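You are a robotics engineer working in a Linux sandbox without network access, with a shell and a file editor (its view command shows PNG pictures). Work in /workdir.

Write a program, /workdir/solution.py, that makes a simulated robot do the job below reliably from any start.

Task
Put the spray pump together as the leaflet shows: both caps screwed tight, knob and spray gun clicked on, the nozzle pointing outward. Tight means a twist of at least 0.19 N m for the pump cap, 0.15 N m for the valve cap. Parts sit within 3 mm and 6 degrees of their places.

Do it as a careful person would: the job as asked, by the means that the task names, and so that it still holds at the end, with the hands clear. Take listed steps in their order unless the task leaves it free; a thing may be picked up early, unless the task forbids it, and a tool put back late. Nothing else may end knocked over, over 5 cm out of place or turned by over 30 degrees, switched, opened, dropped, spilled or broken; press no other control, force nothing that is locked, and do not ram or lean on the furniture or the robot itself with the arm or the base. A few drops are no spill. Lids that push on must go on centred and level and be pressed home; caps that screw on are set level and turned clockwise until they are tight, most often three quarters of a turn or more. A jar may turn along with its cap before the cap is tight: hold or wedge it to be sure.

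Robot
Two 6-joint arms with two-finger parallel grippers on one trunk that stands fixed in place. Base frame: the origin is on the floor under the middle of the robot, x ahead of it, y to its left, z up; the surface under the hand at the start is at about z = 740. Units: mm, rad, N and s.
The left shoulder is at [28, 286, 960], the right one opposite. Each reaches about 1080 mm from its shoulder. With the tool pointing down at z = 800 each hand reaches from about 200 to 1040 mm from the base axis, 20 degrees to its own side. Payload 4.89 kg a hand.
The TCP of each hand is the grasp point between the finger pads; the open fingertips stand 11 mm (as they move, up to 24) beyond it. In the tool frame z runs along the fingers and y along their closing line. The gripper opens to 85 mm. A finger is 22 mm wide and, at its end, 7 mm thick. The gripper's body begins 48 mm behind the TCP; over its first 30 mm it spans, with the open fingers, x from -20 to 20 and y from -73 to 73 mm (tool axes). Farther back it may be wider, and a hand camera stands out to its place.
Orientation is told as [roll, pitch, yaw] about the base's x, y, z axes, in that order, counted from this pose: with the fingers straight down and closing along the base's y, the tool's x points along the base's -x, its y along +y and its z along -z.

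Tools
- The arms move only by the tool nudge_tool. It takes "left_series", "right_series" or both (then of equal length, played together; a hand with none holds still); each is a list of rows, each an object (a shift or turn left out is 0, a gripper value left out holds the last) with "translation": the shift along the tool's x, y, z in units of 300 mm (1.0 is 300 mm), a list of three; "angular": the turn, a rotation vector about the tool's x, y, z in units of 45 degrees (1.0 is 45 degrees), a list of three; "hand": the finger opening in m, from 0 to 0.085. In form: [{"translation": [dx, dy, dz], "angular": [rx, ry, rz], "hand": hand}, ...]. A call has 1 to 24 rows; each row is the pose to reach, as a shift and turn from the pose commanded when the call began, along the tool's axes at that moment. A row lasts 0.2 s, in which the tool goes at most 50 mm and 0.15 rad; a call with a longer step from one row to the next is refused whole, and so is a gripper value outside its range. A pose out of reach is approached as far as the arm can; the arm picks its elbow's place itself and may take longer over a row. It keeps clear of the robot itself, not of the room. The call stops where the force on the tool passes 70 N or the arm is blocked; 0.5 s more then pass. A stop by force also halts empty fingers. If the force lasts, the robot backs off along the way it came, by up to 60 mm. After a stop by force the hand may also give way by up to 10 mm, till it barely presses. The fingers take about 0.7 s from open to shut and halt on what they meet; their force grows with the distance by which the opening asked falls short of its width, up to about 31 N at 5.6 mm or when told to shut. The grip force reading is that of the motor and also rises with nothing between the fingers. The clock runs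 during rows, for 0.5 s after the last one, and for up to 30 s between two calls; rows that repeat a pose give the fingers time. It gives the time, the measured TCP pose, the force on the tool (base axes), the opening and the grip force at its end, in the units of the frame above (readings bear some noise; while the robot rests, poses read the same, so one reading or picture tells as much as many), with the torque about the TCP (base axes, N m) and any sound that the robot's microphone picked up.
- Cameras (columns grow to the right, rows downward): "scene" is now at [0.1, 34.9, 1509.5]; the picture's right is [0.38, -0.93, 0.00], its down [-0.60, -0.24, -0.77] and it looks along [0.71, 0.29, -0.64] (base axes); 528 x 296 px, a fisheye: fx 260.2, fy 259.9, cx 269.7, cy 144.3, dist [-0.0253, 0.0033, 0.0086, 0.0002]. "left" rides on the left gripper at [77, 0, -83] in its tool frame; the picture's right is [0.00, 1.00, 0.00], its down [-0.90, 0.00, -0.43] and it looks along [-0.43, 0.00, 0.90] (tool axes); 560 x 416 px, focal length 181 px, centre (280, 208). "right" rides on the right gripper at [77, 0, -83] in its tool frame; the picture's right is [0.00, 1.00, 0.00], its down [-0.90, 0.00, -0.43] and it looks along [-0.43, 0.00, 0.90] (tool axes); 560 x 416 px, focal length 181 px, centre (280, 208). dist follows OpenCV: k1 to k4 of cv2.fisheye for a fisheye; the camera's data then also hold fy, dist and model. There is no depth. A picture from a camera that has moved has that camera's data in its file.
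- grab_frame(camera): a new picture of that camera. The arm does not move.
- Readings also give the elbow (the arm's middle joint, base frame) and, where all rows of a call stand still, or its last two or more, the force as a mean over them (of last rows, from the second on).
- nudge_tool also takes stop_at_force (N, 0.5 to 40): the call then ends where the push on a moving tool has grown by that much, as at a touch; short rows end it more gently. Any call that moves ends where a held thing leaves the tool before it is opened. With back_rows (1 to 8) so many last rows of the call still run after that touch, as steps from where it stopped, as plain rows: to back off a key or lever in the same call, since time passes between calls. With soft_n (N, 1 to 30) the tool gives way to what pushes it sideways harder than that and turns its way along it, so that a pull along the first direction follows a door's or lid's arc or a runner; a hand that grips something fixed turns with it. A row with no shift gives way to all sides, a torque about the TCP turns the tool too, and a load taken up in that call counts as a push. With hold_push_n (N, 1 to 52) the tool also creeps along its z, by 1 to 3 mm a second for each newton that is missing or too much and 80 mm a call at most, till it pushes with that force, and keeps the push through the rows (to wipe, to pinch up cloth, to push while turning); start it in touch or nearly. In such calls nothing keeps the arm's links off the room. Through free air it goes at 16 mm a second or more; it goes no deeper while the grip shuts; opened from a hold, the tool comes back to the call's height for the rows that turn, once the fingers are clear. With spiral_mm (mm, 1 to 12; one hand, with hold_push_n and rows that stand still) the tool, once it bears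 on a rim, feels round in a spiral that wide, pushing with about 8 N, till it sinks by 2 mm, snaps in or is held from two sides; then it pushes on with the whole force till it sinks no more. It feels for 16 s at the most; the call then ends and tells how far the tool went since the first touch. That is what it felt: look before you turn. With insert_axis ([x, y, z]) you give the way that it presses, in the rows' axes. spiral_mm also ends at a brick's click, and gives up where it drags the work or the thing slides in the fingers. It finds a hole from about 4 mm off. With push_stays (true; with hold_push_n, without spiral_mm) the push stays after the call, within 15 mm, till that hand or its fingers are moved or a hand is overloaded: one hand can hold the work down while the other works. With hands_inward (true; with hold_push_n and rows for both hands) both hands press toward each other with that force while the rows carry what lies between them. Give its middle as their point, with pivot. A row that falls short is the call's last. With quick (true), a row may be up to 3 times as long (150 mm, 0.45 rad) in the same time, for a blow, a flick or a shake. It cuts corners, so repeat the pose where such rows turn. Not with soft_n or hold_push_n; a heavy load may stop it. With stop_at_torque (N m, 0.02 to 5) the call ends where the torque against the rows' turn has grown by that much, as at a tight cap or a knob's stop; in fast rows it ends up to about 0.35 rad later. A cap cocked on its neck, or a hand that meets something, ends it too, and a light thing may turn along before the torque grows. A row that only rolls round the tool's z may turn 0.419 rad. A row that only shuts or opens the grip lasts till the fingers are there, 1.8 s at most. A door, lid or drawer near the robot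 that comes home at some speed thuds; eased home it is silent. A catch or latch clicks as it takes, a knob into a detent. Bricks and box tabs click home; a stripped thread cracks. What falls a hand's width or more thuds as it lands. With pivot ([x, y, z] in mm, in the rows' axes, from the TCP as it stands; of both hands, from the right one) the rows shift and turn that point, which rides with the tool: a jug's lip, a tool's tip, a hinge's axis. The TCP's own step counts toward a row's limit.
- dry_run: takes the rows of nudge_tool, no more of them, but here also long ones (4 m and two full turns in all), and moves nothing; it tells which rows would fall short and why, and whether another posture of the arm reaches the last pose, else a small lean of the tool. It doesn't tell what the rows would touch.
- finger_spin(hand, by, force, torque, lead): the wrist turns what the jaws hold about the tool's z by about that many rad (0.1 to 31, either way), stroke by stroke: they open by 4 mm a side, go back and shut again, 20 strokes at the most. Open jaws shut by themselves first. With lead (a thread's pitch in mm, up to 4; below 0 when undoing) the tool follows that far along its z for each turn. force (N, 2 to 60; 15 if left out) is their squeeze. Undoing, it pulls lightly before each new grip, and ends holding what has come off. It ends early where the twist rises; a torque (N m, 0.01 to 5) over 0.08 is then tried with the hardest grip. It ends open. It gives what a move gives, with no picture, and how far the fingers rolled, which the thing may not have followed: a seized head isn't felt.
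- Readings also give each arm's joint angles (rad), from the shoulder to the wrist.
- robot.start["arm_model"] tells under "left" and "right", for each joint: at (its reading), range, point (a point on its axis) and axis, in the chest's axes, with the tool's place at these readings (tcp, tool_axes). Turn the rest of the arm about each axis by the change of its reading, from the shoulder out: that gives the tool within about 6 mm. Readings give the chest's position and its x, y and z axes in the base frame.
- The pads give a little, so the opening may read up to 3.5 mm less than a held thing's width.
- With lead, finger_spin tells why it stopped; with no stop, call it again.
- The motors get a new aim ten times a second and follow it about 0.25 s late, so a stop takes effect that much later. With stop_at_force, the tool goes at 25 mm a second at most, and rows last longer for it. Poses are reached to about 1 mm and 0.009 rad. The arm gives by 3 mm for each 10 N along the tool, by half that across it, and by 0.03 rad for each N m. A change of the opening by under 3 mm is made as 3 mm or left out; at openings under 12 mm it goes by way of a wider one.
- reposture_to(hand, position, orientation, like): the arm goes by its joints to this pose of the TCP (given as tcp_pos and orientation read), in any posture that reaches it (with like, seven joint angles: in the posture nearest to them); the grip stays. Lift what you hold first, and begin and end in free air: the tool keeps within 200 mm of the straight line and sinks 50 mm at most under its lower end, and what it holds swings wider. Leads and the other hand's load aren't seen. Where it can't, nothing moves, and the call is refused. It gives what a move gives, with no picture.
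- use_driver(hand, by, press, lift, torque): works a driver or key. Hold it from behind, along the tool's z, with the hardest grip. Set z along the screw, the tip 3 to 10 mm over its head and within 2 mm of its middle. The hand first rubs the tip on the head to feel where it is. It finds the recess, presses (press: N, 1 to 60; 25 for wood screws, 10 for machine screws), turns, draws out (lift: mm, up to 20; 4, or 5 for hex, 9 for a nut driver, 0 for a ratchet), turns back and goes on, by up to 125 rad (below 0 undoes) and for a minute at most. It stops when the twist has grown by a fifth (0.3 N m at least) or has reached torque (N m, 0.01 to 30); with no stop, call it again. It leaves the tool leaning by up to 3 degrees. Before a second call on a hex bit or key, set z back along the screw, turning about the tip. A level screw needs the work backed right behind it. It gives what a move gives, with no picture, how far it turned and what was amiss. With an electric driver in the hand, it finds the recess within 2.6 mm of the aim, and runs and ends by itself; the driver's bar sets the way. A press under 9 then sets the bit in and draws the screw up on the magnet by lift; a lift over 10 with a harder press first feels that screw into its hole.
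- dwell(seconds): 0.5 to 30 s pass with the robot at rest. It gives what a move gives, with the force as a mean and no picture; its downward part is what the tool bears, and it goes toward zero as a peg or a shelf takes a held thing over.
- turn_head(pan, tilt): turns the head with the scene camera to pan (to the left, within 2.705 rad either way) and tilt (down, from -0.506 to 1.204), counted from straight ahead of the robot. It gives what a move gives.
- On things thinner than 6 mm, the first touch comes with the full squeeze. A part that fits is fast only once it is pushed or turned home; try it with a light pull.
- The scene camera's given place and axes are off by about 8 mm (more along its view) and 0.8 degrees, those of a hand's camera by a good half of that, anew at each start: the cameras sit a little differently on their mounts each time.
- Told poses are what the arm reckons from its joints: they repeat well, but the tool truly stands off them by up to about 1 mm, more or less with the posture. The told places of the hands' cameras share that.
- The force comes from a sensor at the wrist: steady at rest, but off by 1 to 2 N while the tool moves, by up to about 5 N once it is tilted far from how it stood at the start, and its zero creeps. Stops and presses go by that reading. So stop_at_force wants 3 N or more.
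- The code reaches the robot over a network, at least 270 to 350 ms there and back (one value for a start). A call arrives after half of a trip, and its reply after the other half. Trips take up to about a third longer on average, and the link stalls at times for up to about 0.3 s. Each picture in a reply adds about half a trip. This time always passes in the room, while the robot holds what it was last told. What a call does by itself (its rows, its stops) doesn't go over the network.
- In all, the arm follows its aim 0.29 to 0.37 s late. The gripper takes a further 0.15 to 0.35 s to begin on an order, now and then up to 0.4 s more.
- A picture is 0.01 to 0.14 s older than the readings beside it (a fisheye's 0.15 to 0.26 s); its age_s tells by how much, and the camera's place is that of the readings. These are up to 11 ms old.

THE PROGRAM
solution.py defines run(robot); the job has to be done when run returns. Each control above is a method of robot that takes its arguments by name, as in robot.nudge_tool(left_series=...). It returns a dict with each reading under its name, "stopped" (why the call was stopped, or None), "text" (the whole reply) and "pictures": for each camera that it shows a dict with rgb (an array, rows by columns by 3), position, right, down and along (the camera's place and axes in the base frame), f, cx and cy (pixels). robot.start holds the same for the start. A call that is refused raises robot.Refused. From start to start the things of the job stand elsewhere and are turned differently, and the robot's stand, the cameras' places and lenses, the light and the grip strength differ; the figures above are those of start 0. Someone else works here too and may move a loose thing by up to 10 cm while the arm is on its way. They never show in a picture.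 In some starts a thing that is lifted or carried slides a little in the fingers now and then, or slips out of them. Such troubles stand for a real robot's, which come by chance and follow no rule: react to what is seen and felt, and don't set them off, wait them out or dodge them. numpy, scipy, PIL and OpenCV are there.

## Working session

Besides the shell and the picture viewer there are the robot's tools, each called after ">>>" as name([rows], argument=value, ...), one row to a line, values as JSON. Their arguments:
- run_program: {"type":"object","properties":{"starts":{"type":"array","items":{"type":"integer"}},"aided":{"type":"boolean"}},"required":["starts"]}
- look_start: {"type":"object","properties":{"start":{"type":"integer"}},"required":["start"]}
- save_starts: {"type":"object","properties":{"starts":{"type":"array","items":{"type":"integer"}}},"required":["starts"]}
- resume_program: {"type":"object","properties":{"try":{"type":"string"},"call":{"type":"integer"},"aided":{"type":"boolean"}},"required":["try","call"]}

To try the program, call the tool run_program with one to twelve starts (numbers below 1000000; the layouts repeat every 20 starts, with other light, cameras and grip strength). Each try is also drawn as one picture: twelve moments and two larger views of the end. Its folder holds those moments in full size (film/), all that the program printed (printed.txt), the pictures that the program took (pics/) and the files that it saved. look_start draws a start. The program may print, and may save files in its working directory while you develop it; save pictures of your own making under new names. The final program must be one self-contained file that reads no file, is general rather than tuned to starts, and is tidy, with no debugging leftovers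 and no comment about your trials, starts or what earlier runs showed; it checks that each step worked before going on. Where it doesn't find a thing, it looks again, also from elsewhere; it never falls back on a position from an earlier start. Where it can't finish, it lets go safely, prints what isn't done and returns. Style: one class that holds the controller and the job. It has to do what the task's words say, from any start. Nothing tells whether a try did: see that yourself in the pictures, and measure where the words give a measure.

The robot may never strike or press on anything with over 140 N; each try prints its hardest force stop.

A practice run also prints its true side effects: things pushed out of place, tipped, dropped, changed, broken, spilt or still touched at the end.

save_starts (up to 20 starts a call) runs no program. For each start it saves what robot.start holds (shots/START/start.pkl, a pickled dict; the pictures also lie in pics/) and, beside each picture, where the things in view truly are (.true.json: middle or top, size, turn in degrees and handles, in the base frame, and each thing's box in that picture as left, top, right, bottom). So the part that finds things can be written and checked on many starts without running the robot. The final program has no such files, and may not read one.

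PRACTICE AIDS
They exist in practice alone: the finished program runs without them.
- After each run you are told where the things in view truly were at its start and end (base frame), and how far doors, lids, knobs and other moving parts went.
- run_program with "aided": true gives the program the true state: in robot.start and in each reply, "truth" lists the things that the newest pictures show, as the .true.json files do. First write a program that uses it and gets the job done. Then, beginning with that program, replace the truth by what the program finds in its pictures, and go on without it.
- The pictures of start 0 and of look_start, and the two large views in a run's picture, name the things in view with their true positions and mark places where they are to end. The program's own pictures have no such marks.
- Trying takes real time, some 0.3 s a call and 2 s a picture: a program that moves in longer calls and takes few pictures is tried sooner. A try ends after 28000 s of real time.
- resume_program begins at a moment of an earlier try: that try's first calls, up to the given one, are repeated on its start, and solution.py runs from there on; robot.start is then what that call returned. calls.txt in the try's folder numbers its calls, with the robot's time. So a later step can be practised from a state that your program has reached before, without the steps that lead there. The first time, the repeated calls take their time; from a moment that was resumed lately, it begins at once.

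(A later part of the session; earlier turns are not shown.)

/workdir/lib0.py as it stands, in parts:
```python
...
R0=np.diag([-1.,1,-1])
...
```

```bash
cd /workdir; cat > geo0.py <<'E'
import numpy as np, cv2, pickle
from scipy.spatial.transform import Rotation as Rot
from scipy.ndimage import map_coordinates
from scipy.optimize import least_squares
class V:
    def __init__(s,fn):
        p,pose=pickle.load(open(fn,'rb')); s.p=p; s.pose=pose; s.rgb=p['rgb']; s.name=fn.split('/')[-1][:-4]
        s.img=cv2.GaussianBlur(np.log(p['rgb'].astype(np.float32)+12),(0,0),0.6)
        U,_,Vt=np.linalg.svd(np.array([p['right'],p['down'],p['along']])); s.R0=U@Vt; s.c0=np.array(p['position']); s.f=p['f']; s.pp=np.array([p['cx']-.5,p['cy']-.5]); s.cal(np.zeros(7))
    def cal(s,k):
        s.R=Rot.from_rotvec(np.array(k[3:6])/100).as_matrix()@s.R0; s.c=s.c0+s.R0.T@k[:3]; s.f=s.p['f']*(1+k[6]/100) if len(k)>6 else s.p['f']
    def proj(s,P):
        q=(P-s.c)@s.R.T; return q[...,:2]/q[...,2:]*s.f+s.pp
def hidden(P,c,prof):
    """P, c in the solid's frame; prof (M,2) r,z"""
    d=c-P; L=np.linalg.norm(d,axis=1,keepdims=True); d=d/L; P=P+0.0*d
    out=np.zeros(len(P),bool)
    for (r0,z0),(r1,z1) in zip(prof[:-1],prof[1:]):
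        if abs(z1-z0)<1e-6:
            t=(z0-P[:,2])/np.where(abs(d[:,2])<1e-9,1e-9,d[:,2]); r=np.hypot(P[:,0]+t*d[:,0],P[:,1]+t*d[:,1])
            out|=(t>0.6)&(r>min(r0,r1))&(r<max(r0,r1))
        else:
            k=(r1-r0)/(z1-z0); rr=r0+k*(P[:,2]-z0)
            a=d[:,0]**2+d[:,1]**2-k*k*d[:,2]**2; b=P[:,0]*d[:,0]+P[:,1]*d[:,1]-k*rr*d[:,2]; cc=P[:,0]**2+P[:,1]**2-rr**2
            D=b*b-a*cc; ok=D>0; sq=np.sqrt(np.maximum(D,0)); a=np.where(abs(a)<1e-9,1e-9,a)
            for t in ((-b+sq)/a,(-b-sq)/a):
                z=P[:,2]+t*d[:,2]; out|=ok&(t>0.6)&(z>min(z0,z1))&(z<max(z0,z1))
    return out
def edges(prof,c,nth=48,nl=10,skip=()):
    P=[];T=[];I=[]
    th=np.arange(nth)*2*np.pi/nth; cs=np.c_[np.cos(th),np.sin(th)]
    for i,(r,z) in enumerate(prof):
        if r>0 and i not in skip: P.append(np.c_[r*cs,np.full(nth,z)]); T.append(np.c_[-cs[:,1],cs[:,0],np.zeros(nth)]); I+=[i]*nth
    rc=np.hypot(c[0],c[1]); ac=np.arctan2(c[1],c[0]); u=(np.arange(nl)+.5)/nl
    for i,((r0,z0),(r1,z1)) in enumerate(zip(prof[:-1],prof[1:])):
        if z1-z0>1.0:
            k=(r1-r0)/(z1-z0); cosv=(r0+k*(c[2]-z0))/max(rc,1e-6)
            for sg in (1,-1):
                a=ac+sg*np.arccos(np.clip(cosv,-1,1)); r=r0+u*(r1-r0)
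                P.append(np.c_[r*np.cos(a),r*np.sin(a),z0+u*(z1-z0)]); T.append(np.tile([k*np.cos(a),k*np.sin(a),1],(nl,1))); I+=[100+i if abs(cosv)<1 else -1]*nl
    return np.vstack(P),np.vstack(T),np.array(I)
def scene_pts(solids,v,vis=True):
    P=[];T=[];I=[]
    for prof,o,R,skip in solids:
        p,t,i=edges(np.array(prof,float),R.T@(v.c-o),skip=skip); P.append(p@R.T+o); T.append(t@R.T); I.append(i)
    P=np.vstack(P);T=np.vstack(T);I=np.concatenate(I)
    if not vis: return P
    ok=I>=0
    for prof,o,R,skip in solids: ok&=~hidden((P-o)@R,R.T@(v.c-o),np.array(prof,float))
    return P,T,ok
def search(v,uv,n,w):
    s=np.arange(-w-1,w+1.01,0.25); q=uv[:,None]+s[None,:,None]*n[:,None]; t=np.c_[-n[:,1],n[:,0]]
    pr=sum(np.stack([map_coordinates(v.img[...,c],[q[...,1]+o*t[:,1:],q[...,0]+o*t[:,:1]],order=1,mode='nearest') for c in range(3)],-1) for o in(-1,0,1))/3
    g=np.linalg.norm(pr[:,4:]-pr[:,:-4],axis=2); s=s[2:-2]
    pk=(g[:,1:-1]>=g[:,:-2])&(g[:,1:-1]>g[:,2:]); sc=np.where(pk,g[:,1:-1]*np.exp(-s[1:-1]**2/(2*w*w)),0); j=sc.argmax(1)+1; i=np.arange(len(uv))
    m=g[i,j]; lo=np.maximum(j-2,0); hi=np.minimum(j+2,len(s)-1); den=g[i,lo]-2*m+g[i,hi]
    return s[j]+0.5*np.clip(0.5*(g[i,lo]-g[i,hi])/np.minimum(den,-1e-6),-1,1), np.where(sc.max(1)>0,m,0)
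def fit(views,model,x0,sig,ws=(5,3,2,1.5,1.2,1.2),thr=0.06):
    """model(x,v)-> solids (and sets camera)"""
    x=np.array(x0,float); x0=x.copy(); sig=np.array(sig,float)
    for w in ws:
        obs=[]
        for v in views:
            P,T,ok=scene_pts(model(x,v),v); uv=v.proj(P); t=v.proj(P+T*.1)-uv; t/=np.linalg.norm(t,axis=1,keepdims=True)+1e-12; n=np.c_[-t[:,1],t[:,0]]
            ok&=(uv[:,1]<255)&(uv[:,1]>3)|((uv[:,1]<360)&(abs(uv[:,0]-280)<60))
            d,m=search(v,uv,n,w); ok&=m>thr
            obs.append((ok,(uv+d[:,None]*n)[ok],n[ok],np.minimum(m[ok]/0.2,1)))
        def res(x):
            return np.concatenate([wt*((v.proj(scene_pts(model(x,v),v,False)[ok])-q)*n).sum(1) for v,(ok,q,n,wt) in zip(views,obs)]+[(x-x0)/sig*0.3])
        r=least_squares(res,x,loss='cauchy',f_scale=max(0.3,w/5),max_nfev=8); x=r.x
    return x,[float(np.median(abs(r.fun))),len(r.fun)]
def overlay(v,solids,half=60,sc=5,centre=None):
    P,T,ok=scene_pts(solids,v); uv=v.proj(P[ok]); c=((uv.min(0)+uv.max(0))/2).round().astype(int) if centre is None else centre
    im=cv2.copyMakeBorder(v.rgb[...,::-1],300,300,300,300,0)[c[1]+300-half:c[1]+300+half,c[0]+300-half:c[0]+300+half]
    im=cv2.resize(im,None,fx=sc,fy=sc,interpolation=cv2.INTER_CUBIC); im=(255*(im/255.)**0.7).astype(np.uint8)
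    for u in (uv-c+half+.5)*sc-.5: cv2.circle(im,(int(u[0]*16),int(u[1]*16)),16,(0,255,0),-1,cv2.LINE_AA,4)
    return cv2.rotate(im,cv2.ROTATE_180)
def grid(ims,cols,out='pics/a.png'):
    ims=list(ims)
    while len(ims)%cols: ims.append(np.zeros_like(ims[0]))
    cv2.imwrite(out,np.vstack([np.hstack(ims[i:i+cols]) for i in range(0,len(ims),cols)]))
E
cat > f1.py <<'E'
from geo0 import *
np.set_printoptions(precision=2,suppress=True,linewidth=150)
I=np.eye(3)
for h in ('left','right'):
    vs=[V(f'runs/005_start1/{h}_tank{i}.pkl') for i in range(10)]
    def model(x,v):
        v.cal(x[:7]); o=x[7:10]; a=x[10]/100; e=np.array([-np.sin(a),np.cos(a),0])
        ri,ro,yv,zv,rvi,rvo,yg,zg,rgi,rgo=x[11:]
        return [([(ro,-20),(ro,0),(ri,0),(ri,-20)],o,I,(0,1,3)),([(rvo,-15),(rvo,0),(rvi,0),(rvi,-15)],o+e*yv+[0,0,zv],I,(0,1,3)),([(rgo,-15),(rgo,0),(rgi,0),(rgi,-15)],o+e*yg+[0,0,zg],I,(0,3))]
    x0=[0]*7+[535,120,888,0, 20.5,24,65,-4,6.5,10,-65,-4,6,10.5]
    sig=[5,5,5,1,1,1,.01, 5,5,5,2, 2,2,5,5,2,2,5,5,2,2]
    x,q=fit(vs,model,x0,sig,ws=(9,7,5,3,2,1.5,1.2))
    print(h,q,x)
    np.save(f'cal_{h}.npy',x)
    if h=='left': grid([overlay(v,model(x,v),110,2.5) for v in vs[:9]],3)
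E
time python3 f1.py
```

```text
left [0.1624437393871263, 2102] [ -1.99  -7.23  10.34   0.33   0.6   -0.51  -0.34 534.72 120.29 888.12  -0.57  20.51  24.02  63.75  -5.88   4.82   5.58 -66.13  -4.35   5.85   5.84]
right [0.1602057582652457, 2299] [ -2.27  -4.86  -8.58  -0.79   0.35  -0.74   0.   534.19 119.67 886.33  -0.33  20.42  24.    66.06  -6.02   7.     9.99 -66.15  -4.51   5.8    5.8 ]
real	0m7.540s
user	0m13.511s
sys	0m0.176s
```

View /workdir/pics/a.png

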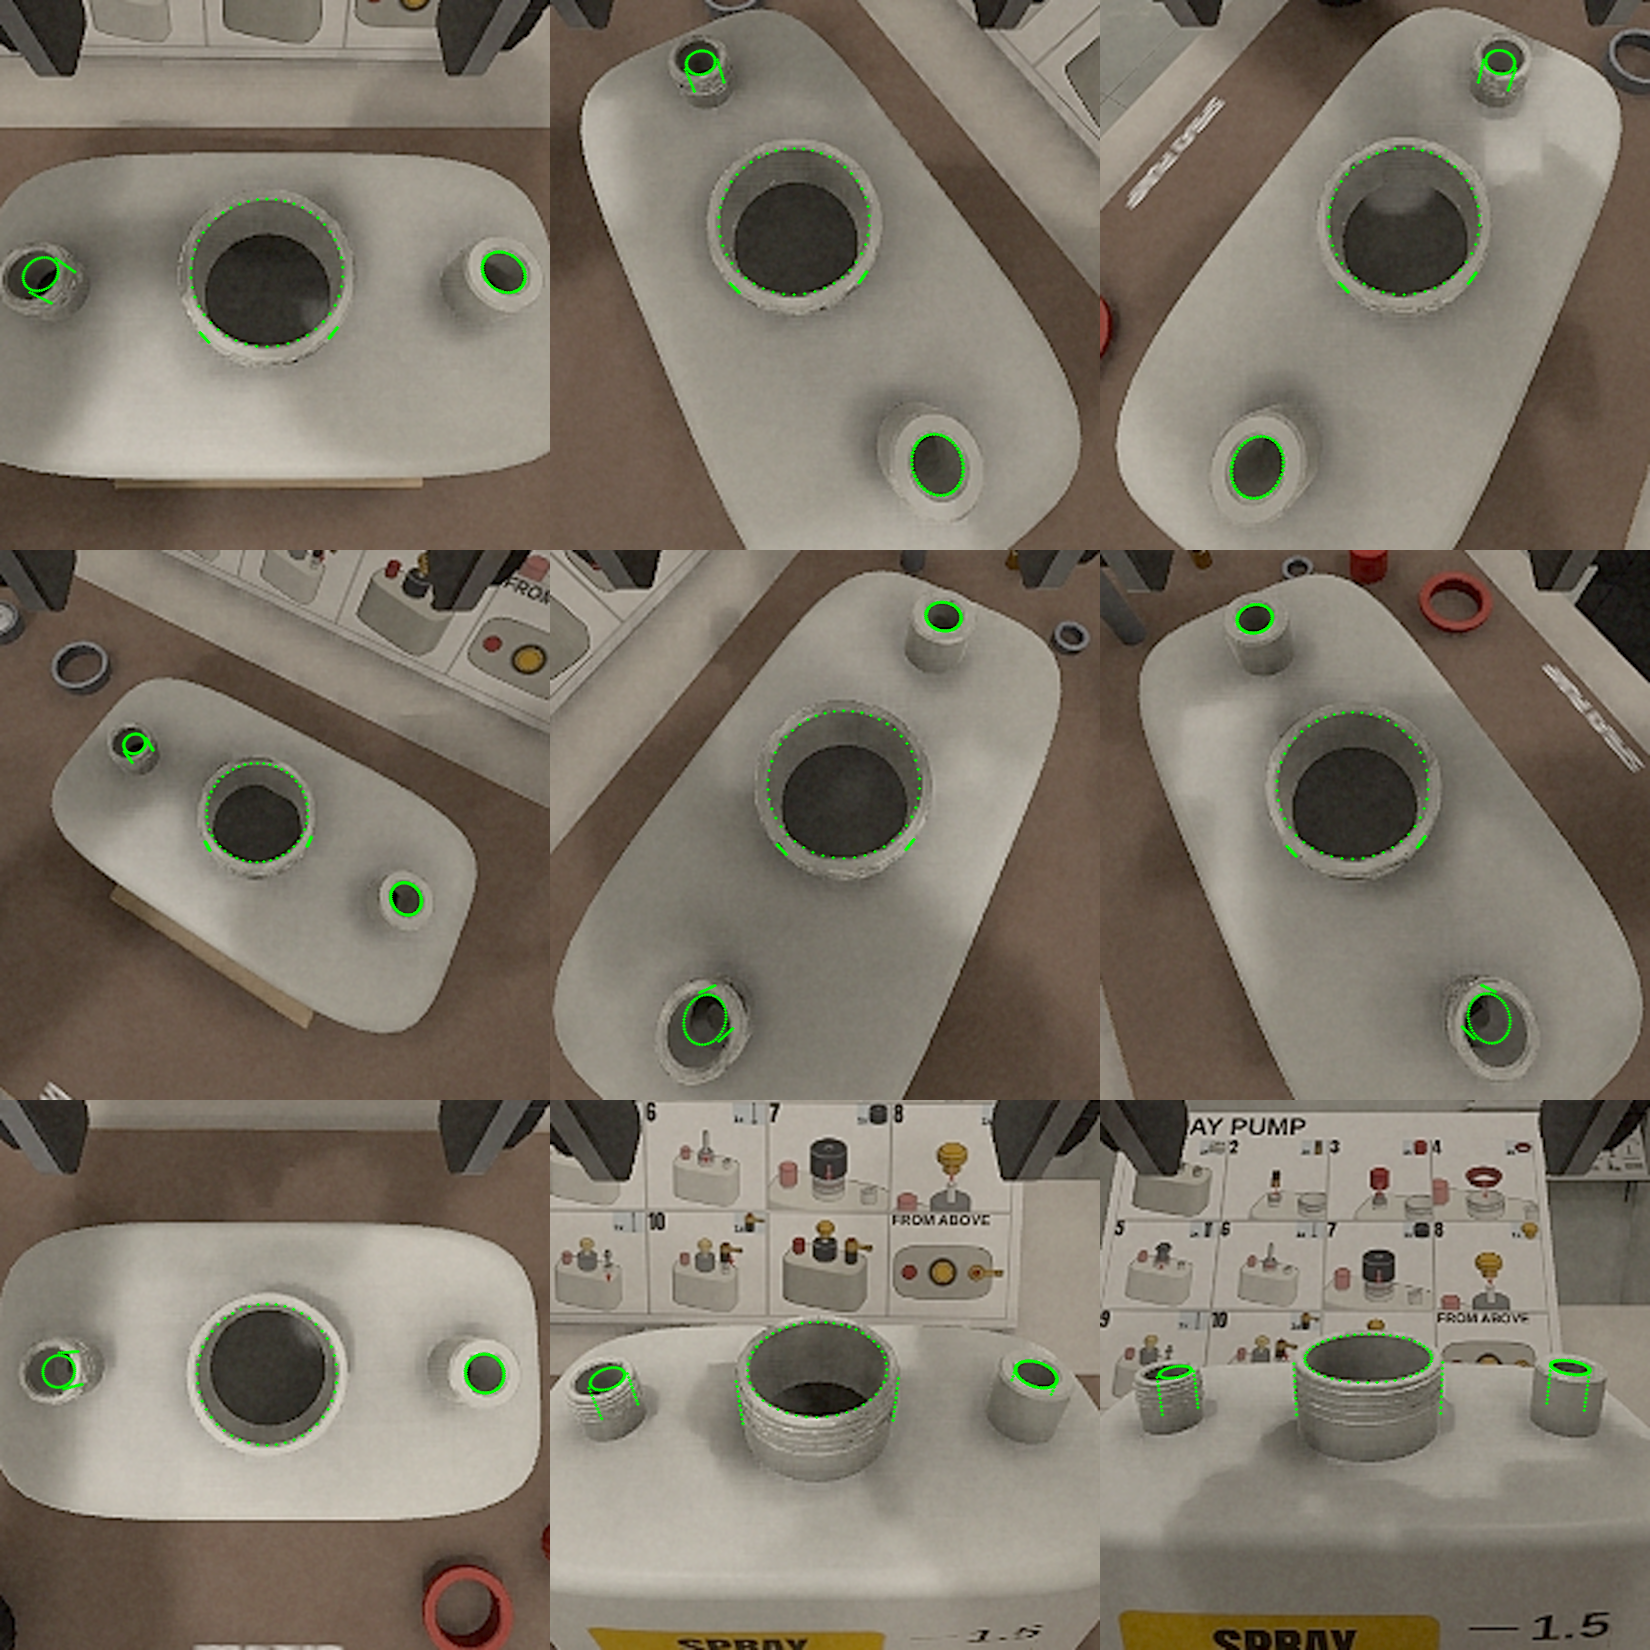

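```bash
cd /workdir; cat > f1.py <<'E'
from geo0 import *
np.set_printoptions(precision=2,suppress=True,linewidth=150)
I=np.eye(3)
for h in ('left','right'):
    vs=[V(f'runs/005_start1/{h}_tank{i}.pkl') for i in range(10)]
    def model(x,v):
        v.cal(x[:7]); o=x[7:10]; a=x[10]/100; e=np.array([-np.sin(a),np.cos(a),0])
        ri,ro,yv,zv,rvi,rvo,yg,zg,rgi,rgo,zl,rl=x[11:]
        return [([(ro,-20),(ro,0),(ri,0),(ri,-20)],o,I,(0,1,3)),([(rl,zl),(rl,zl+.1)],o,I,(1,)),([(rvo,-15),(rvo,0),(rvi,0),(rvi,-15)],o+e*yv+[0,0,zv],I,(0,1,3)),([(rgo,-15),(rgo,0),(rgi,0),(rgi,-15)],o+e*yg+[0,0,zg],I,(0,3))]
    x0=list(np.load(f'cal_{h}.npy')[:11])+[20.5,24,66,-6,7,10,-66,-4.4,5.8,11,-27,20.5]
    sig=[15,15,15,1,1,1,.001, 5,5,5,2, 2,2,5,5,2,2,5,5,2,2,5,2]
    x0[6]=0
    x,q=fit(vs,model,x0,sig,ws=(3,2,1.5,1.2,1,1))
    print(h,q,x)
    np.save(f'cal_{h}.npy',x)
E
time python3 f1.py
cat > f2.py <<'E'
from geo0 import *
import glob,sys
np.set_printoptions(precision=2,suppress=True,linewidth=150)
I=np.eye(3)
CAL={h:np.load(f'cal_{h}.npy')[:7] for h in('left','right')}
def load(h,n):
    vs=[V(f) for f in sorted(glob.glob(f'runs/005_start1/{h}_{n}?.pkl'))]
    for v in vs: v.cal(CAL[h])
    return vs
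S={
'pump_piston':('left',[595,410,752],lambda a:[[(0,0),(a[0],0),(a[0],a[1]),(a[2],a[1]),(a[2],134),(a[2]-1,135),(0,135)],[(a[3],0),(a[3],a[4]),(a[5],a[4]),(a[5],0)]],[14,12,6,18,14,15]),
'pump_barrel':('left',[367,434,752],lambda a:[[(0,0),(a[0],0),(a[0],a[1]),(a[2],a[1]),(a[2],a[3]),(a[4],a[3]),(a[4],108),(a[5],108),(a[5],3),(0,3)]],[17,97,24,100,18,14.5]),
'pump_cap':('left',[379,289,752],lambda a:[[(25,0),(a[0],0),(a[0],a[1]),(a[2],40),(a[3],40),(a[3],36),(25,36),(25,0)]],[28.3,39,27.3,7]),
'neck_gasket':('right',[397,12,752],lambda a:[[(a[3],0),(a[0],0),(a[0],a[1]),(a[2],a[1]),(a[2],12),(a[3],12),(a[3],0)]],[20,9,24,17.7]),
'valve_cap':('right',[429,-49,752],lambda a:[[(0,0),(a[0],0),(a[0],a[1]),(a[2],28),(0,28)]],[13.8,27,13]),
'pump_knob':('right',[434,-212,752],lambda a:[[(0,0),(a[0],0),(a[0],a[1]),(a[5],a[1]),(a[2],a[6]),(a[2],a[3]),(a[4],34),(0,34)]],[11,17,20.5,29,15,18,19]),
'relief_valve':('right',[530,-115,752],lambda a:[[(0,0),(a[0],0),(a[0],a[1]),(a[2],a[1]),(a[2],29),(a[3],29),(a[3],30),(0,30)]],[6.3,13,6,3]),
'suction_tube':('right',[595,-80,752],lambda a:[[(0,0),(a[0],0),(a[0],a[1]),(a[2],a[1]),(a[2],a[3]),(a[4],a[3]),(a[4],a[5]),(a[6],a[5]),(a[6],135),(a[6]-1,136),(0,136)],[(a[7],0),(a[7],a[8]),(a[9],a[8]),(a[9],0)]],[4,110,5.3,119,10.5,122,6.3,8.5,60,6]),
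}
ims=[]
for n,(h,o,pf,a0) in S.items():
    vs=load(h,n)
    def model(x,v): return [(p,x[:3],I,()) for p in pf(x[3:])]
    x,q=fit(vs,model,list(o)+a0,[3,3,2]+[.01]*len(a0),ws=(4,3,2))
    x,q=fit(vs,model,x,[3,3,2]+[2]*len(a0),ws=(2.5,2,1.5,1.2,1))
    print(n,q,x)
    for v in vs[:2]:
        big=n in('pump_piston','pump_barrel','suction_tube')
        ims.append(overlay(v,model(x,v),*((90,2.5) if big else (45,5))))
grid(ims,4)
E
python3 f2.py
```

```text
left [0.18882989143946177, 2716] [ -1.88  -7.12  10.34   0.22   0.71  -0.79  -0.   534.69 120.31 888.17  -0.79  20.43  24.01  65.97  -5.96   7.1   10.06 -65.94  -4.45   5.84  10.88
 -27.77  20.45]
right [0.19561027834585565, 2721] [ -2.12  -4.97  -8.01  -0.77   0.47  -0.82  -0.   534.19 119.65 886.32  -0.47  20.35  23.9   65.8   -5.98   6.98   9.28 -65.89  -4.58   5.77  10.64
 -27.91  20.41]
pump_piston [0.18666919220222253, 819] [594.82 410.36 752.34  13.81  13.09   5.87  18.47  13.27  13.85]
pump_barrel [0.20771349950673978, 696] [366.53 434.68 752.67  16.89  96.07  23.86 100.13  18.2   14.25]
real	0m8.908s
user	0m16.016s
sys	0m0.083s
Traceback (most recent call last):
  File "/workdir/f2.py", line 24, in <module>
    x,q=fit(vs,model,list(o)+a0,[3,3,2]+[.01]*len(a0),ws=(4,3,2))
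        ~~~^^^^^^^^^^^^^^^^^^^^^^^^^^^^^^^^^^^^^^^^^^^^^^^^^^^^^^
  File "/workdir/geo0.py", line 70, in fit
    r=least_squares(res,x,loss='cauchy',f_scale=max(0.3,w/5),max_nfev=8); x=r.x
  File "/workdir/geo0.py", line 69, in res
    return np.concatenate([wt*((v.proj(scene_pts(model(x,v),v,False)[ok])-q)*n).sum(1) for v,(ok,q,n,wt) in zip(views,obs)]+[(x-x0)/sig*0.3])
                                       ~~~~~~~~~~~~~~~~~~~~~~~~~~~~~^^^^
IndexError: boolean index did not match indexed array along axis 0; size of axis is 424 but size of corresponding boolean axis is 404
```

View /workdir/pics/a.png

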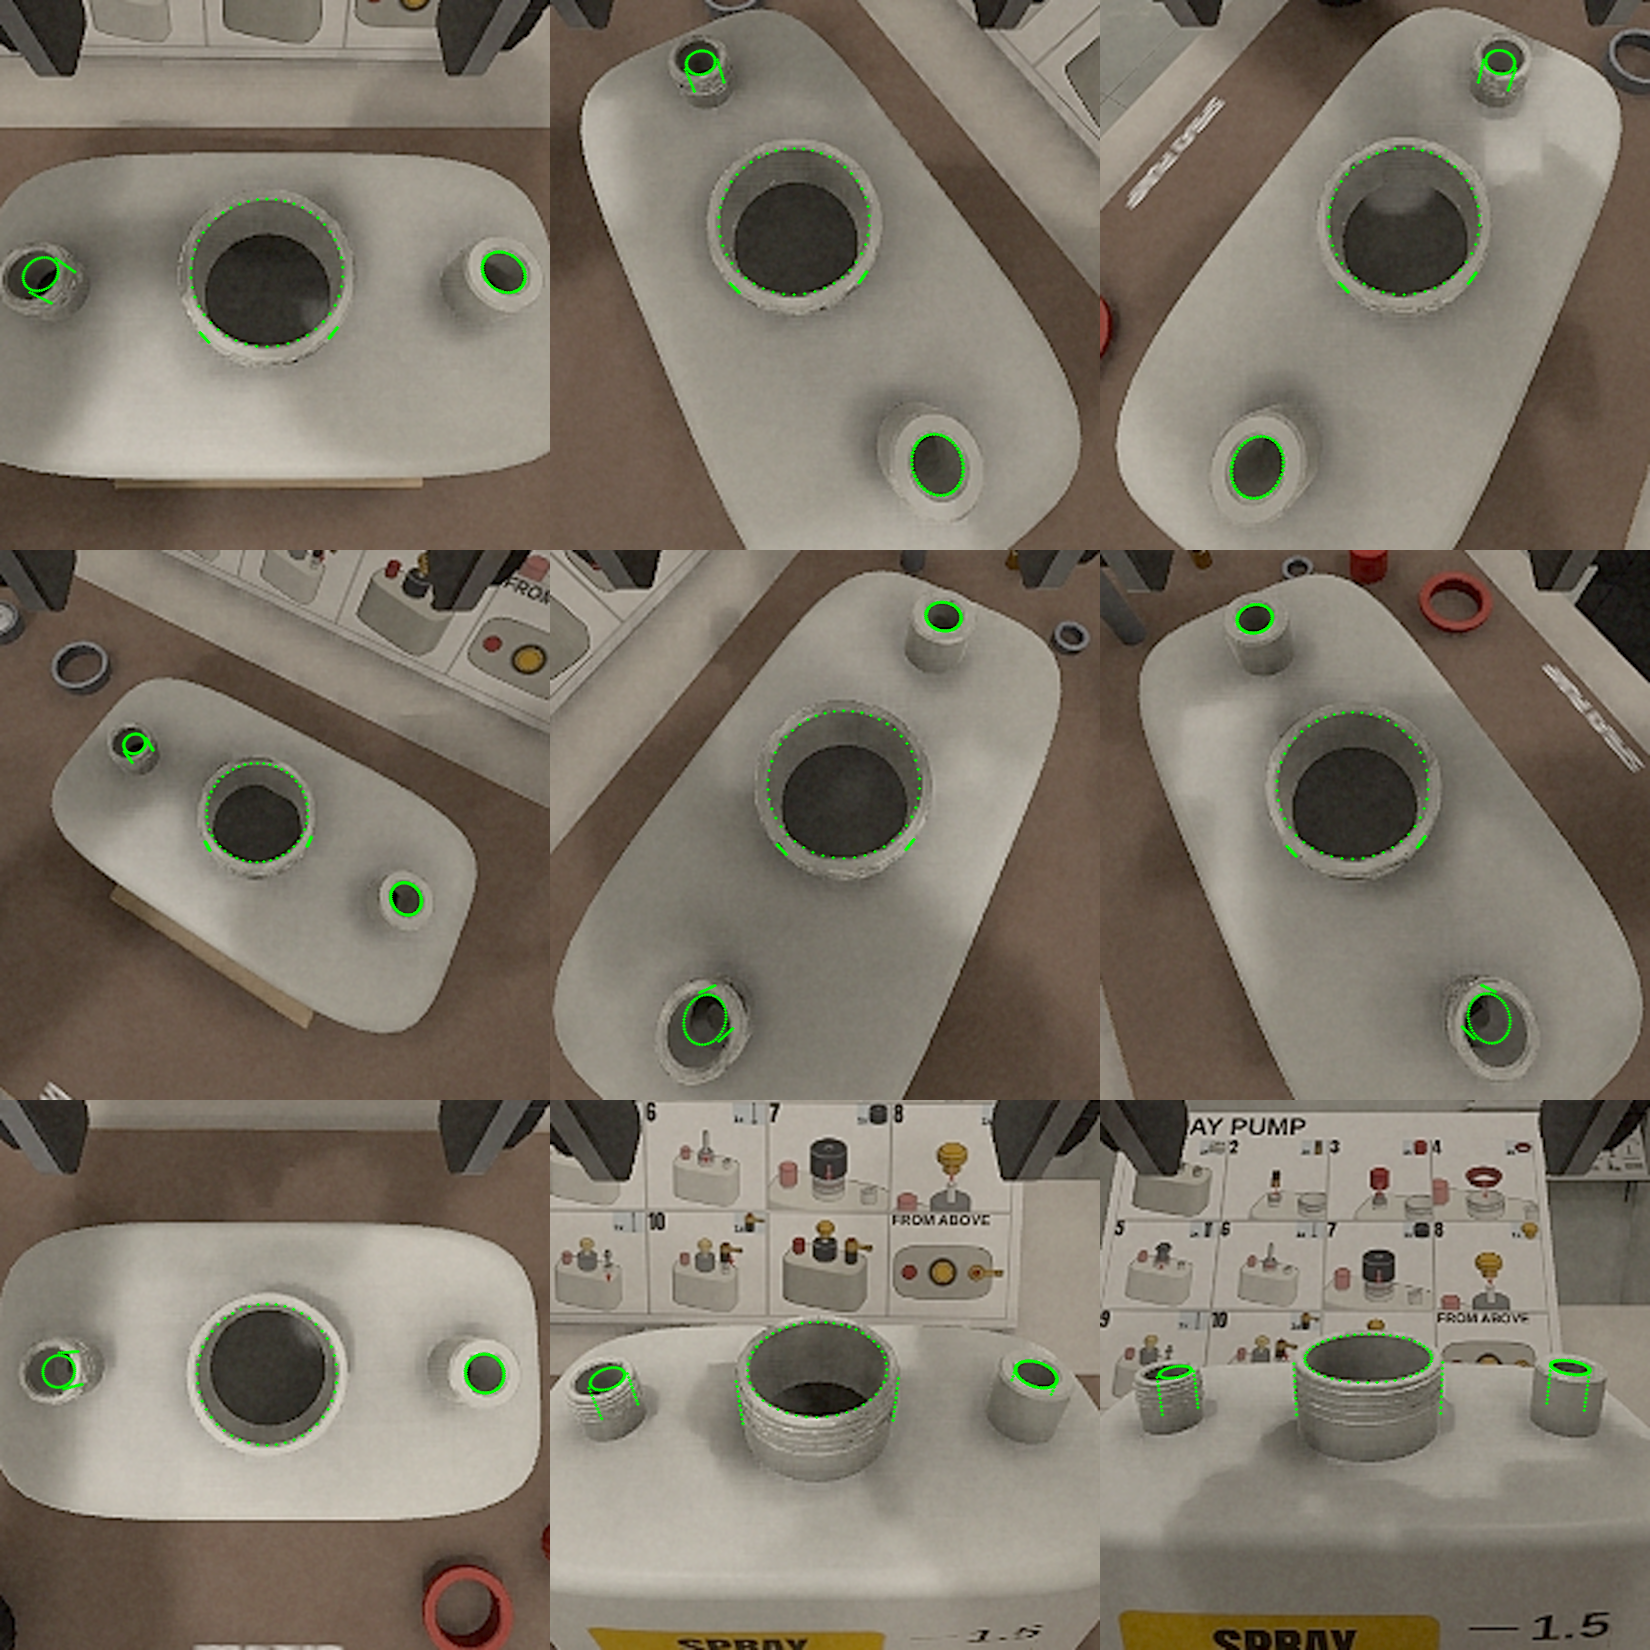

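```bash
cd /workdir; python3 - <<'E'
s=open('geo0.py').read()
s=s.replace("if z1-z0>1.0:\n            k=(r1-r0)/(z1-z0);","if True:\n            k=(r1-r0)/max(z1-z0,1e-3);").replace("[100+i if abs(cosv)<1 else -1]","[100+i if abs(cosv)<1 and z1-z0>1.5 else -1]")
open('geo0.py','w').write(s)
E
python3 f2.py
```

```text
pump_piston [0.18666919220222253, 819] [594.82 410.36 752.34  13.81  13.09   5.87  18.47  13.27  13.85]
pump_barrel [0.20771349950673978, 696] [366.53 434.68 752.67  16.89  96.07  23.86 100.13  18.2   14.25]
pump_cap [0.23247006898785894, 332] [378.87 289.59 752.87  28.27  38.6   27.99   6.57]
neck_gasket [0.17591018181935392, 374] [396.24  11.54 750.81  18.55   8.14  23.69  17.71]
valve_cap [0.15421952468995506, 186] [428.09 -49.47 750.81  13.31  26.87  13.94]
pump_knob [0.23197129586477822, 304] [ 432.82 -212.28  751.38   11.62   17.     20.33   28.82   15.56   18.     17.92]
relief_valve [0.32406778202193703, 407] [ 529.11 -115.37  751.16    5.92   14.64    4.77    4.83]
suction_tube [0.21622370803311064, 668] [594.98 -80.29 749.86   3.84 110.69   5.23 119.22  10.59 123.19   6.3    8.77  61.18   5.95]
```

View /workdir/pics/a.png

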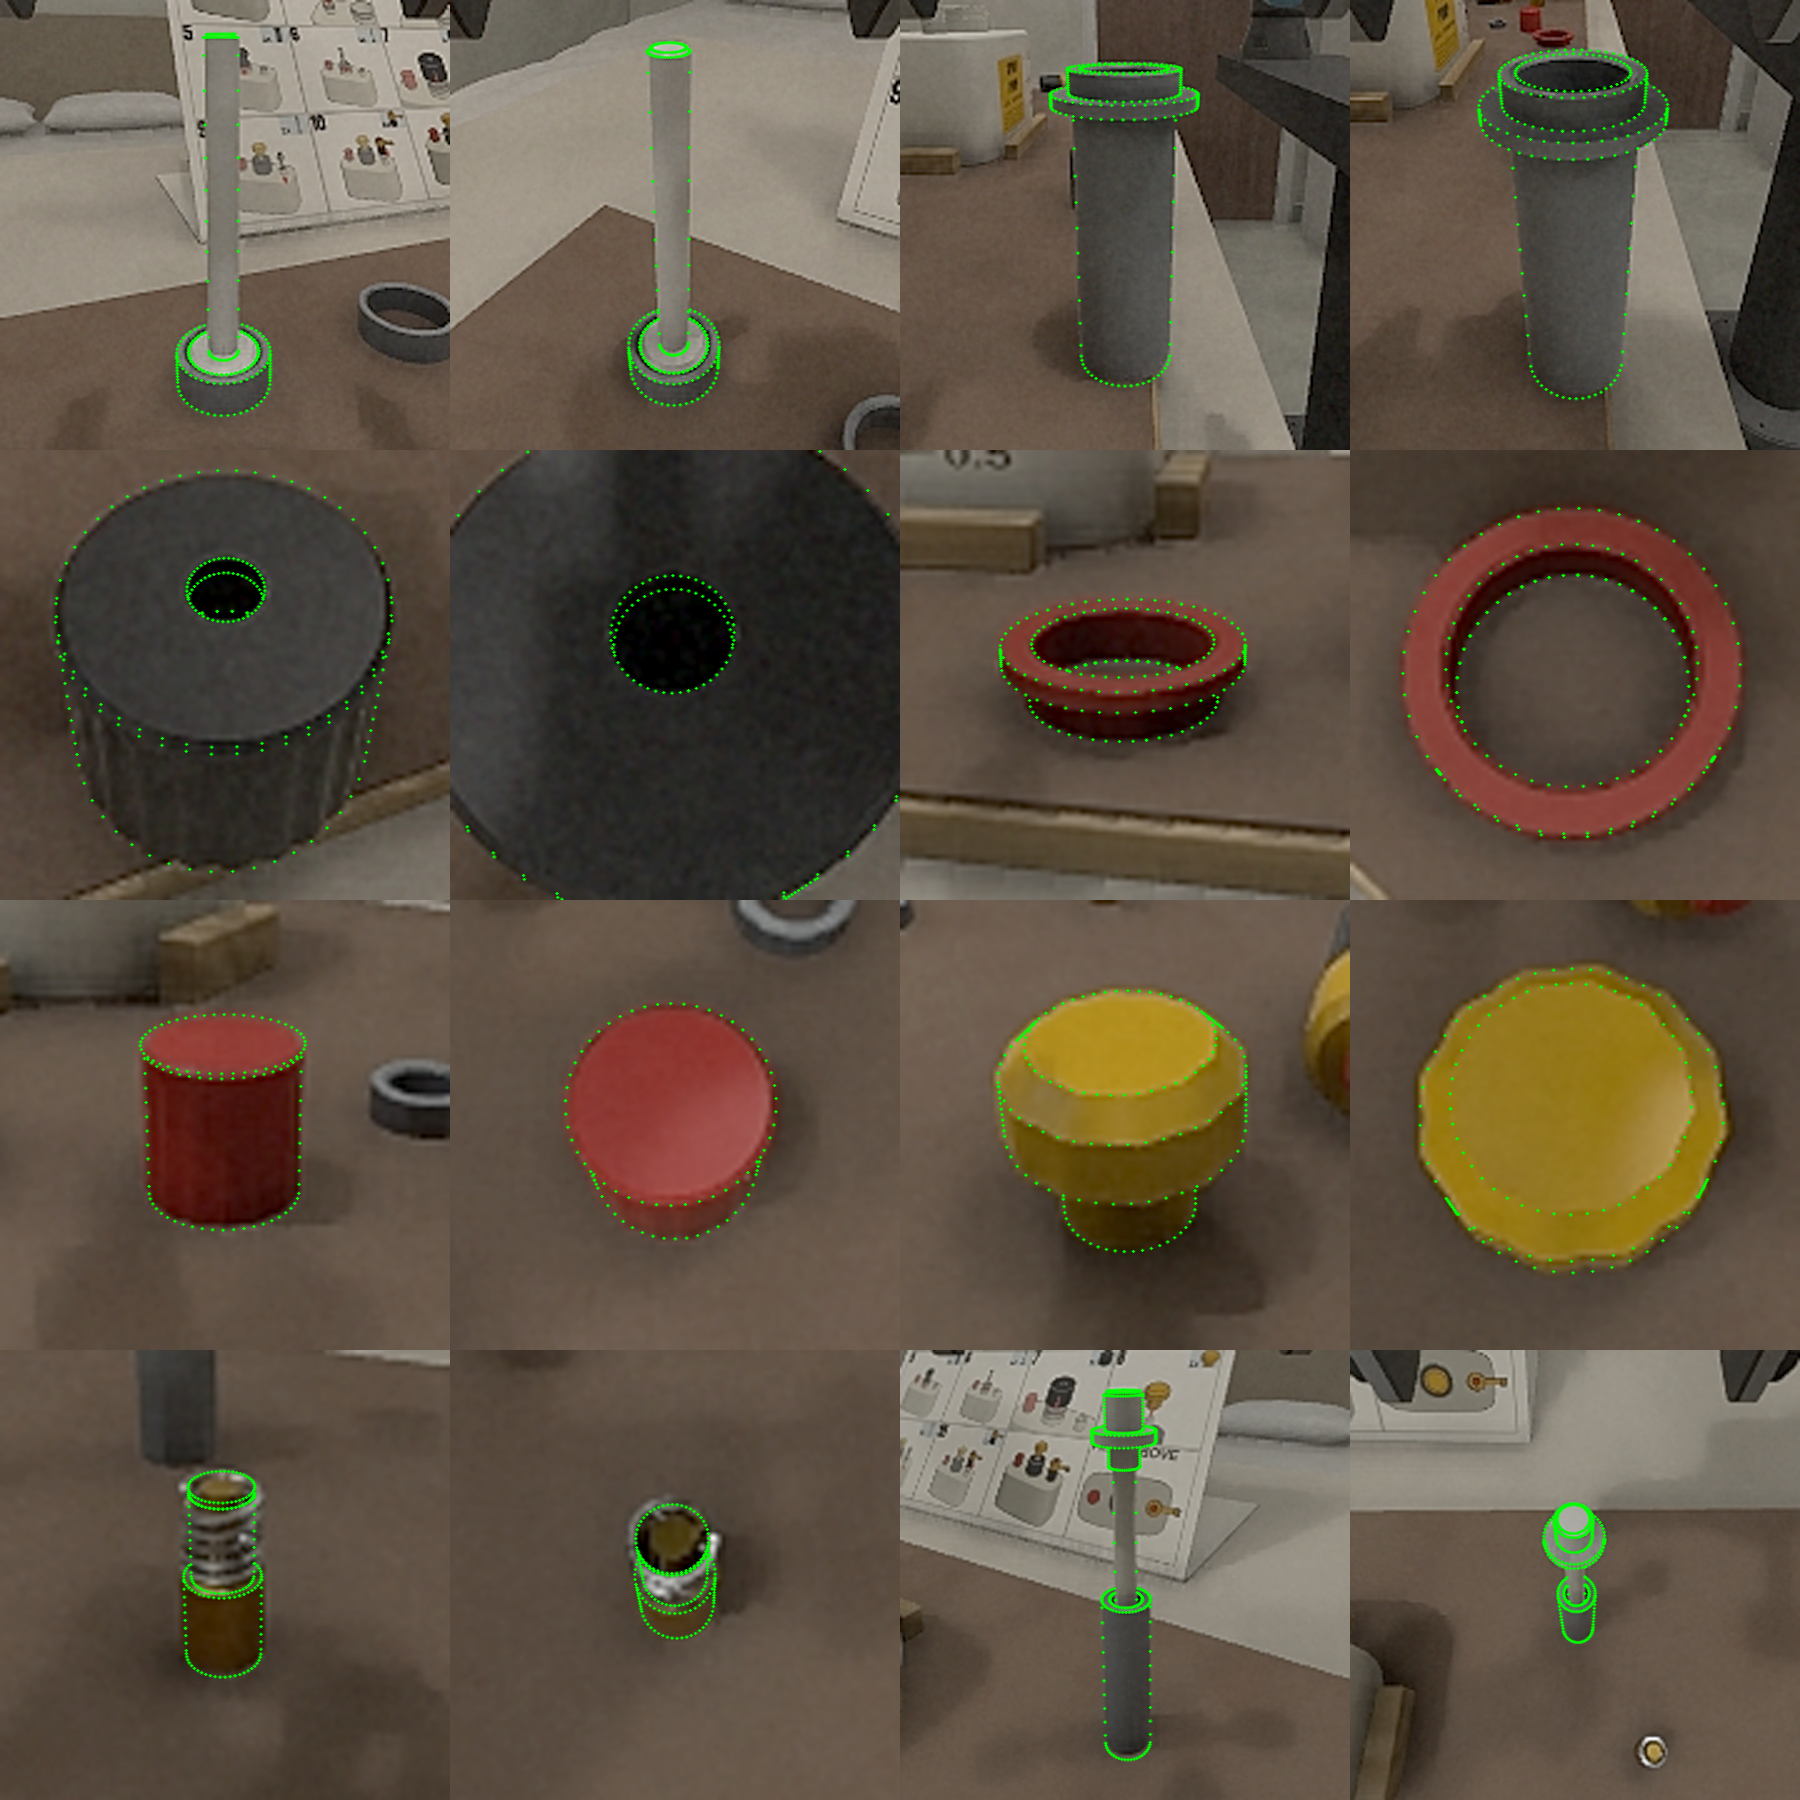

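```bash
cd /workdir; cat > lib1.py <<'E'
import numpy as np, cv2, pickle, os
from scipy.spatial.transform import Rotation as Rot
np.set_printoptions(precision=1,suppress=True,linewidth=160)
R0=np.diag([-1.,1,-1])
def rpy2R(o): return Rot.from_euler('xyz',o).as_matrix()@R0
def yawR(d): return rpy2R([0,0,np.radians(d)])
def tip(w): return 11+57.15*(np.sqrt(1-((w/2-5)/57.15)**2)-0.755)-0.7
class B:
    def __init__(s,robot):
        s.r=robot; s.last=robot.start; s.T={}; s.upd(robot.start)
    def upd(s,r):
        for t in r.get('truth') or []: s.T[t['name']]=t
    def pose(s,h): return np.array(s.last[h+'_tcp_pos'],float), rpy2R(s.last[h+'_orientation'])
    def call(s,name,**k):
        s.last=getattr(s.r,name)(**k); s.upd(s.last); return s.last
    def move(s,h,p,R=None,hand=None,step=45.,astep=0.14,**k):
        for _ in range(6):
            p0,Ra=s.pose(h)
            if R is None: R=Ra
            d=Ra.T@(np.array(p,float)-p0); rv=Rot.from_matrix(Ra.T@R).as_rotvec()
            n=max(1,int(np.ceil(max(np.linalg.norm(d)/step,np.linalg.norm(rv)/astep))))
            us=[i/n for i in range(1,min(n,22)+1)]
            if n<=22 and 'stop_at_force' not in k: us=us[:-1]+[1-0.3/n,1,1]
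            rows=[]
            for u in us:
                row={'translation':(d*u/300).tolist(),'angular':(rv*u/(np.pi/4)).tolist()}
                if hand is not None: row['hand']=hand/1000
                rows.append(row)
            r=s.call('nudge_tool',**{h+'_series':rows},**k)
            if n<=22 or r['stopped']: break
        return r
    def grip(s,h,w): return s.call('nudge_tool',**{h+'_series':[{'hand':w/1000}]})
    def still(s,h,n=3,**k): return s.call('nudge_tool',**{h+'_series':[{}]*n},**k)
    def shot(s,cam,name):
        r=s.r.grab_frame(camera=cam); p=r['pictures'][cam]; s.upd(r)
        cv2.imwrite(f'{name}.png',p['rgb'][...,::-1]); pickle.dump((p,s.pose(cam)),open(f'{name}.pkl','wb'))
        return p
    def say(s,h,tag,name=None):
        r=s.last; std=[k for k in r['text'].split('\n') if not any(k.startswith(a) for a in('clock','left_','right_','chest','head','left joints','right joints','truth'))]
        t=s.T.get(name,{})
        print(tag,'|',r[h+'_tcp_pos'],r[h+'_orientation'],'F',r[h+'_wrist_force'],'Tz',r[h+'_ft_torque'][2],'w',r[h+'_grip_width'],r[h+'_grasp_force'],'|',t.get('centre'),t.get('yaw'),t.get('tilt'),'|',r['stopped'],[x[:260] for x in std])
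E
cat > body.py <<'E'
def run(robot):
    b=B(robot)
    b.move('right',[550,-400,1050]); b.shot('right','o_r'); b.shot('left','o_l')
    tk=np.array(b.T['pump tank']['centre'][:2])
    def pick(h,n,w,ztip,yaw=0,sq=0):
        c=b.T[n]['centre']; p,R=b.pose(h)
        b.move(h,[p[0],p[1],max(p[2],1000)])
        b.move(h,[c[0],c[1],1000],yawR(yaw),hand=min(85,w+20))
        z=752+ztip+tip(w)
        b.move(h,[c[0],c[1],z+35],yawR(yaw)); b.shot(h,n+'_pre'); c=b.T[n]['centre']
        b.move(h,[c[0],c[1],z],yawR(yaw),step=15); b.say(h,'at '+n,n)
        b.grip(h,sq); b.say(h,'gripped',n)
        return z-752
    def carry(h,n,off,xy,zentry,yaw=0):
        p,R=b.pose(h); zt=max(zentry+25,915)+off
        b.move(h,[p[0],p[1],p[2]+30],step=10); b.move(h,[p[0],p[1],zt]); b.say(h,'lifted',n)
        b.move(h,[*xy,zt],yawR(yaw)); b.move(h,[*xy,zentry+5+off],yawR(yaw)); b.shot(h,n+'_hover'); b.say(h,'hover',n)
    def down(h,n,off,xy,zend,f=5):
        b.move(h,[*xy,zend+off],step=4,stop_at_force=f); b.say(h,'down bottom=%.1f'%(b.pose(h)[0][2]-off),n)
    def leave(h,n,w):
        b.grip(h,w+14); b.say(h,'open',n); p,R=b.pose(h); b.move(h,[p[0],p[1],1000]); b.shot(h,n+'_done'); b.say(h,'left',n)
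    h='right'
    for w in (0,13,28,48,57,85):
        b.move(h,[tk[0]-60,tk[1]-420,800],R0,hand=w); b.grip(h,w); b.move(h,[tk[0]-60,tk[1]-420,740],step=3,stop_at_force=4); b.still(h); b.say(h,'touch %d'%w)
    b.move(h,[tk[0]-60,tk[1]-420,1000])
    n='relief valve'; off=pick(h,n,13,18); xy=tk+[0,66]; carry(h,n,off,xy,882); down(h,n,off,xy,862); leave(h,n,13)
    n='valve cap'; off=pick(h,n,28,9); carry(h,n,off,xy,899); down(h,n,off,xy,862)
    b.still(h,hold_push_n=6); b.say(h,'pushed',n)
    for i in range(3):
        b.call('finger_spin',hand=h,by=6.0,force=20,torque=0.25,lead=2.5); b.say(h,'spin',n)
    leave(h,n,28)
    n='neck gasket'; off=pick(h,n,48,8); carry(h,n,off,tk,888); down(h,n,off,tk,875); leave(h,n,48)
    b.move(h,[550,-400,1050],R0)
    h='left'
    n='pump barrel'; off=pick(h,n,36,101); carry(h,n,off,tk,892); down(h,n,off,tk,790); leave(h,n,36)
    n='pump piston'; off=pick(h,n,12,112); carry(h,n,off,tk,904); down(h,n,off,tk,790); leave(h,n,12)
E
cat lib1.py body.py > solution.py
```

```text
(no output)
```

>>> run_program(starts=[1], aided=true)

```text
start 1: the program ran to its end; ended at 280 s after 110 calls; force stops 0; side effects: none; picture: runs/006_start1/film.png
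truly, at the start (base frame, mm): neck gasket middle [397.0, 12.0, 758.0], turned -149.0 degrees; pump barrel middle [367.0, 434.0, 806.0], turned 5.0 degrees; pump piston middle [595.0, 410.0, 819.0], turned -90.0 degrees; suction tube middle [595.0, -80.0, 820.0], turned -90.0 degrees; relief valve middle [530.0, -115.0, 767.0], turned 102.0 degrees; pump cap middle [379.0, 289.0, 772.0], turned 69.0 degrees; pump knob middle [434.0, -212.0, 769.0], turned -145.0 degrees; spray gun middle [509.0, -243.0, 764.0], turned -66.0 degrees; valve cap middle [429.0, -49.0, 766.0], turned -179.0 degrees; pump tank middle [535.0, 120.0, 820.0], turned -90.0 degrees; spray pump leaflet middle [836.0, 165.0, 873.0], turned -91.0 degrees; spray pump board middle [515.0, 120.0, 776.0], turned -90.0 degrees
truly, at the end (base frame, mm): neck gasket middle [536.0, 121.0, 886.0], turned -148.0 degrees; pump barrel middle [536.0, 120.0, 850.0], turned 5.0 degrees; pump piston middle [536.0, 120.0, 867.0], turned -90.0 degrees; suction tube middle [595.0, -80.0, 820.0], turned -90.0 degrees; pump cap middle [379.0, 289.0, 772.0], turned 69.0 degrees; pump knob middle [434.0, -212.0, 769.0], turned -145.0 degrees; spray gun middle [510.0, -242.0, 764.0], turned -67.0 degrees; valve cap middle [535.0, 187.0, 884.0], turned 171.0 degrees; pump tank middle [536.0, 121.0, 820.0], turned -89.0 degrees; spray pump board middle [515.0, 120.0, 776.0], turned -90.0 degrees; spray pump leaflet middle [836.0, 165.0, 873.0], turned -91.0 degrees
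arrel | [367.0, 433.7, 876.0] [0.0, 0.002, 0.0] F [-0.1, -0.4, -0.1] Tz 0.03 w 56.4 0.0 | [367.0, 434.0, 806.0] 5.0 0 | None []
gripped | [367.0, 433.7, 876.2] [0.0, 0.002, 0.0] F [0.1, 0.1, 0.0] Tz 0.02 w 36.8 41.1 | [367.0, 434.0, 806.0] 5.0 0 | None []
lifted | [366.6, 434.0, 1041.3] [0.0, 0.002, 0.0] F [-0.2, -0.6, -1.5] Tz 0.0 w 36.8 40.4 | [367.0, 434.0, 971.0] 5.0 0 | None []
hover | [535.3, 119.8, 1020.5] [0.002, 0.0, 0.0] F [-0.8, -0.4, -1.3] Tz 0.02 w 36.8 41.0 | [535.0, 120.0, 951.0] 5.0 0 | None []
down bottom=796.1 | [535.7, 119.7, 919.9] [0.002, 0.0, 0.0] F [0.1, -1.4, -0.6] Tz 0.02 w 36.8 40.7 | [536.0, 120.0, 850.0] 5.0 0 | stopped in row 5 (left hand): the force on the tool changed by as much as was asked; the commanded pose now lies on the row's line, as far along as the tool got ["stopped in row 5 (left hand): the force on the tool changed by as much as was asked; the commanded pose now lies on the row's line, as far along as the tool got"]
open | [535.6, 119.7, 920.0] [0.002, 0.0, 0.0] F [-0.1, -1.1, -0.8] Tz 0.02 w 50.4 0.1 | [536.0, 120.0, 850.0] 5.0 0 | None []
left | [534.7, 120.7, 1000.1] [0.002, 0.0, 0.0] F [0.2, -0.8, -1.0] Tz 0.0 w 50.4 0.1 | [536.0, 120.0, 850.0] 5.0 0 | None []
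at pump piston | [595.0, 409.8, 888.0] [-0.003, 0.0, -0.002] F [0.2, -1.0, -0.8] Tz 0.02 w 31.6 0.0 | [595.0, 410.0, 819.0] -90.0 0 | None []
gripped | [595.0, 409.7, 888.1] [0.005, 0.0, -0.002] F [0.3, -0.2, -0.4] Tz 0.01 w 12.0 40.3 | [595.0, 410.0, 820.0] -90.0 0 | None []
lifted | [594.6, 410.0, 1065.2] [0.005, 0.0, -0.002] F [-0.1, -0.6, -1.5] Tz 0.0 w 12.0 41.0 | [594.0, 410.0, 997.0] -90.0 0 | None []
hover | [535.4, 120.3, 1045.1] [0.003, -0.001, 0.0] F [1.0, -0.1, -0.9] Tz 0.01 w 12.0 40.5 | [535.0, 120.0, 977.0] -90.0 0 | None []
down bottom=799.7 | [535.7, 120.0, 936.0] [0.002, -0.003, 0.0] F [-0.1, -0.3, 0.5] Tz 0.02 w 12.0 40.6 | [536.0, 120.0, 867.0] -90.0 0 | stopped in row 8 (left hand): the force on the tool changed by as much as was asked; the commanded pose now lies on the row's line, as far along as the tool got ["stopped in row 8 (left hand): the force on the tool changed by as much as was asked; the commanded pose now lies on the row's line, as far along as the tool got"]
open | [535.6, 120.0, 936.0] [0.002, -0.003, 0.0] F [-0.1, -0.9, -0.6] Tz 0.02 w 26.4 0.1 | [536.0, 120.0, 867.0] -90.0 0 | None []
left | [535.6, 119.9, 1000.1] [0.002, -0.003, 0.0] F [0.1, -0.1, -1.3] Tz 0.01 w 26.4 0.0 | [536.0, 120.0, 867.0] -90.0 0 | None []
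```

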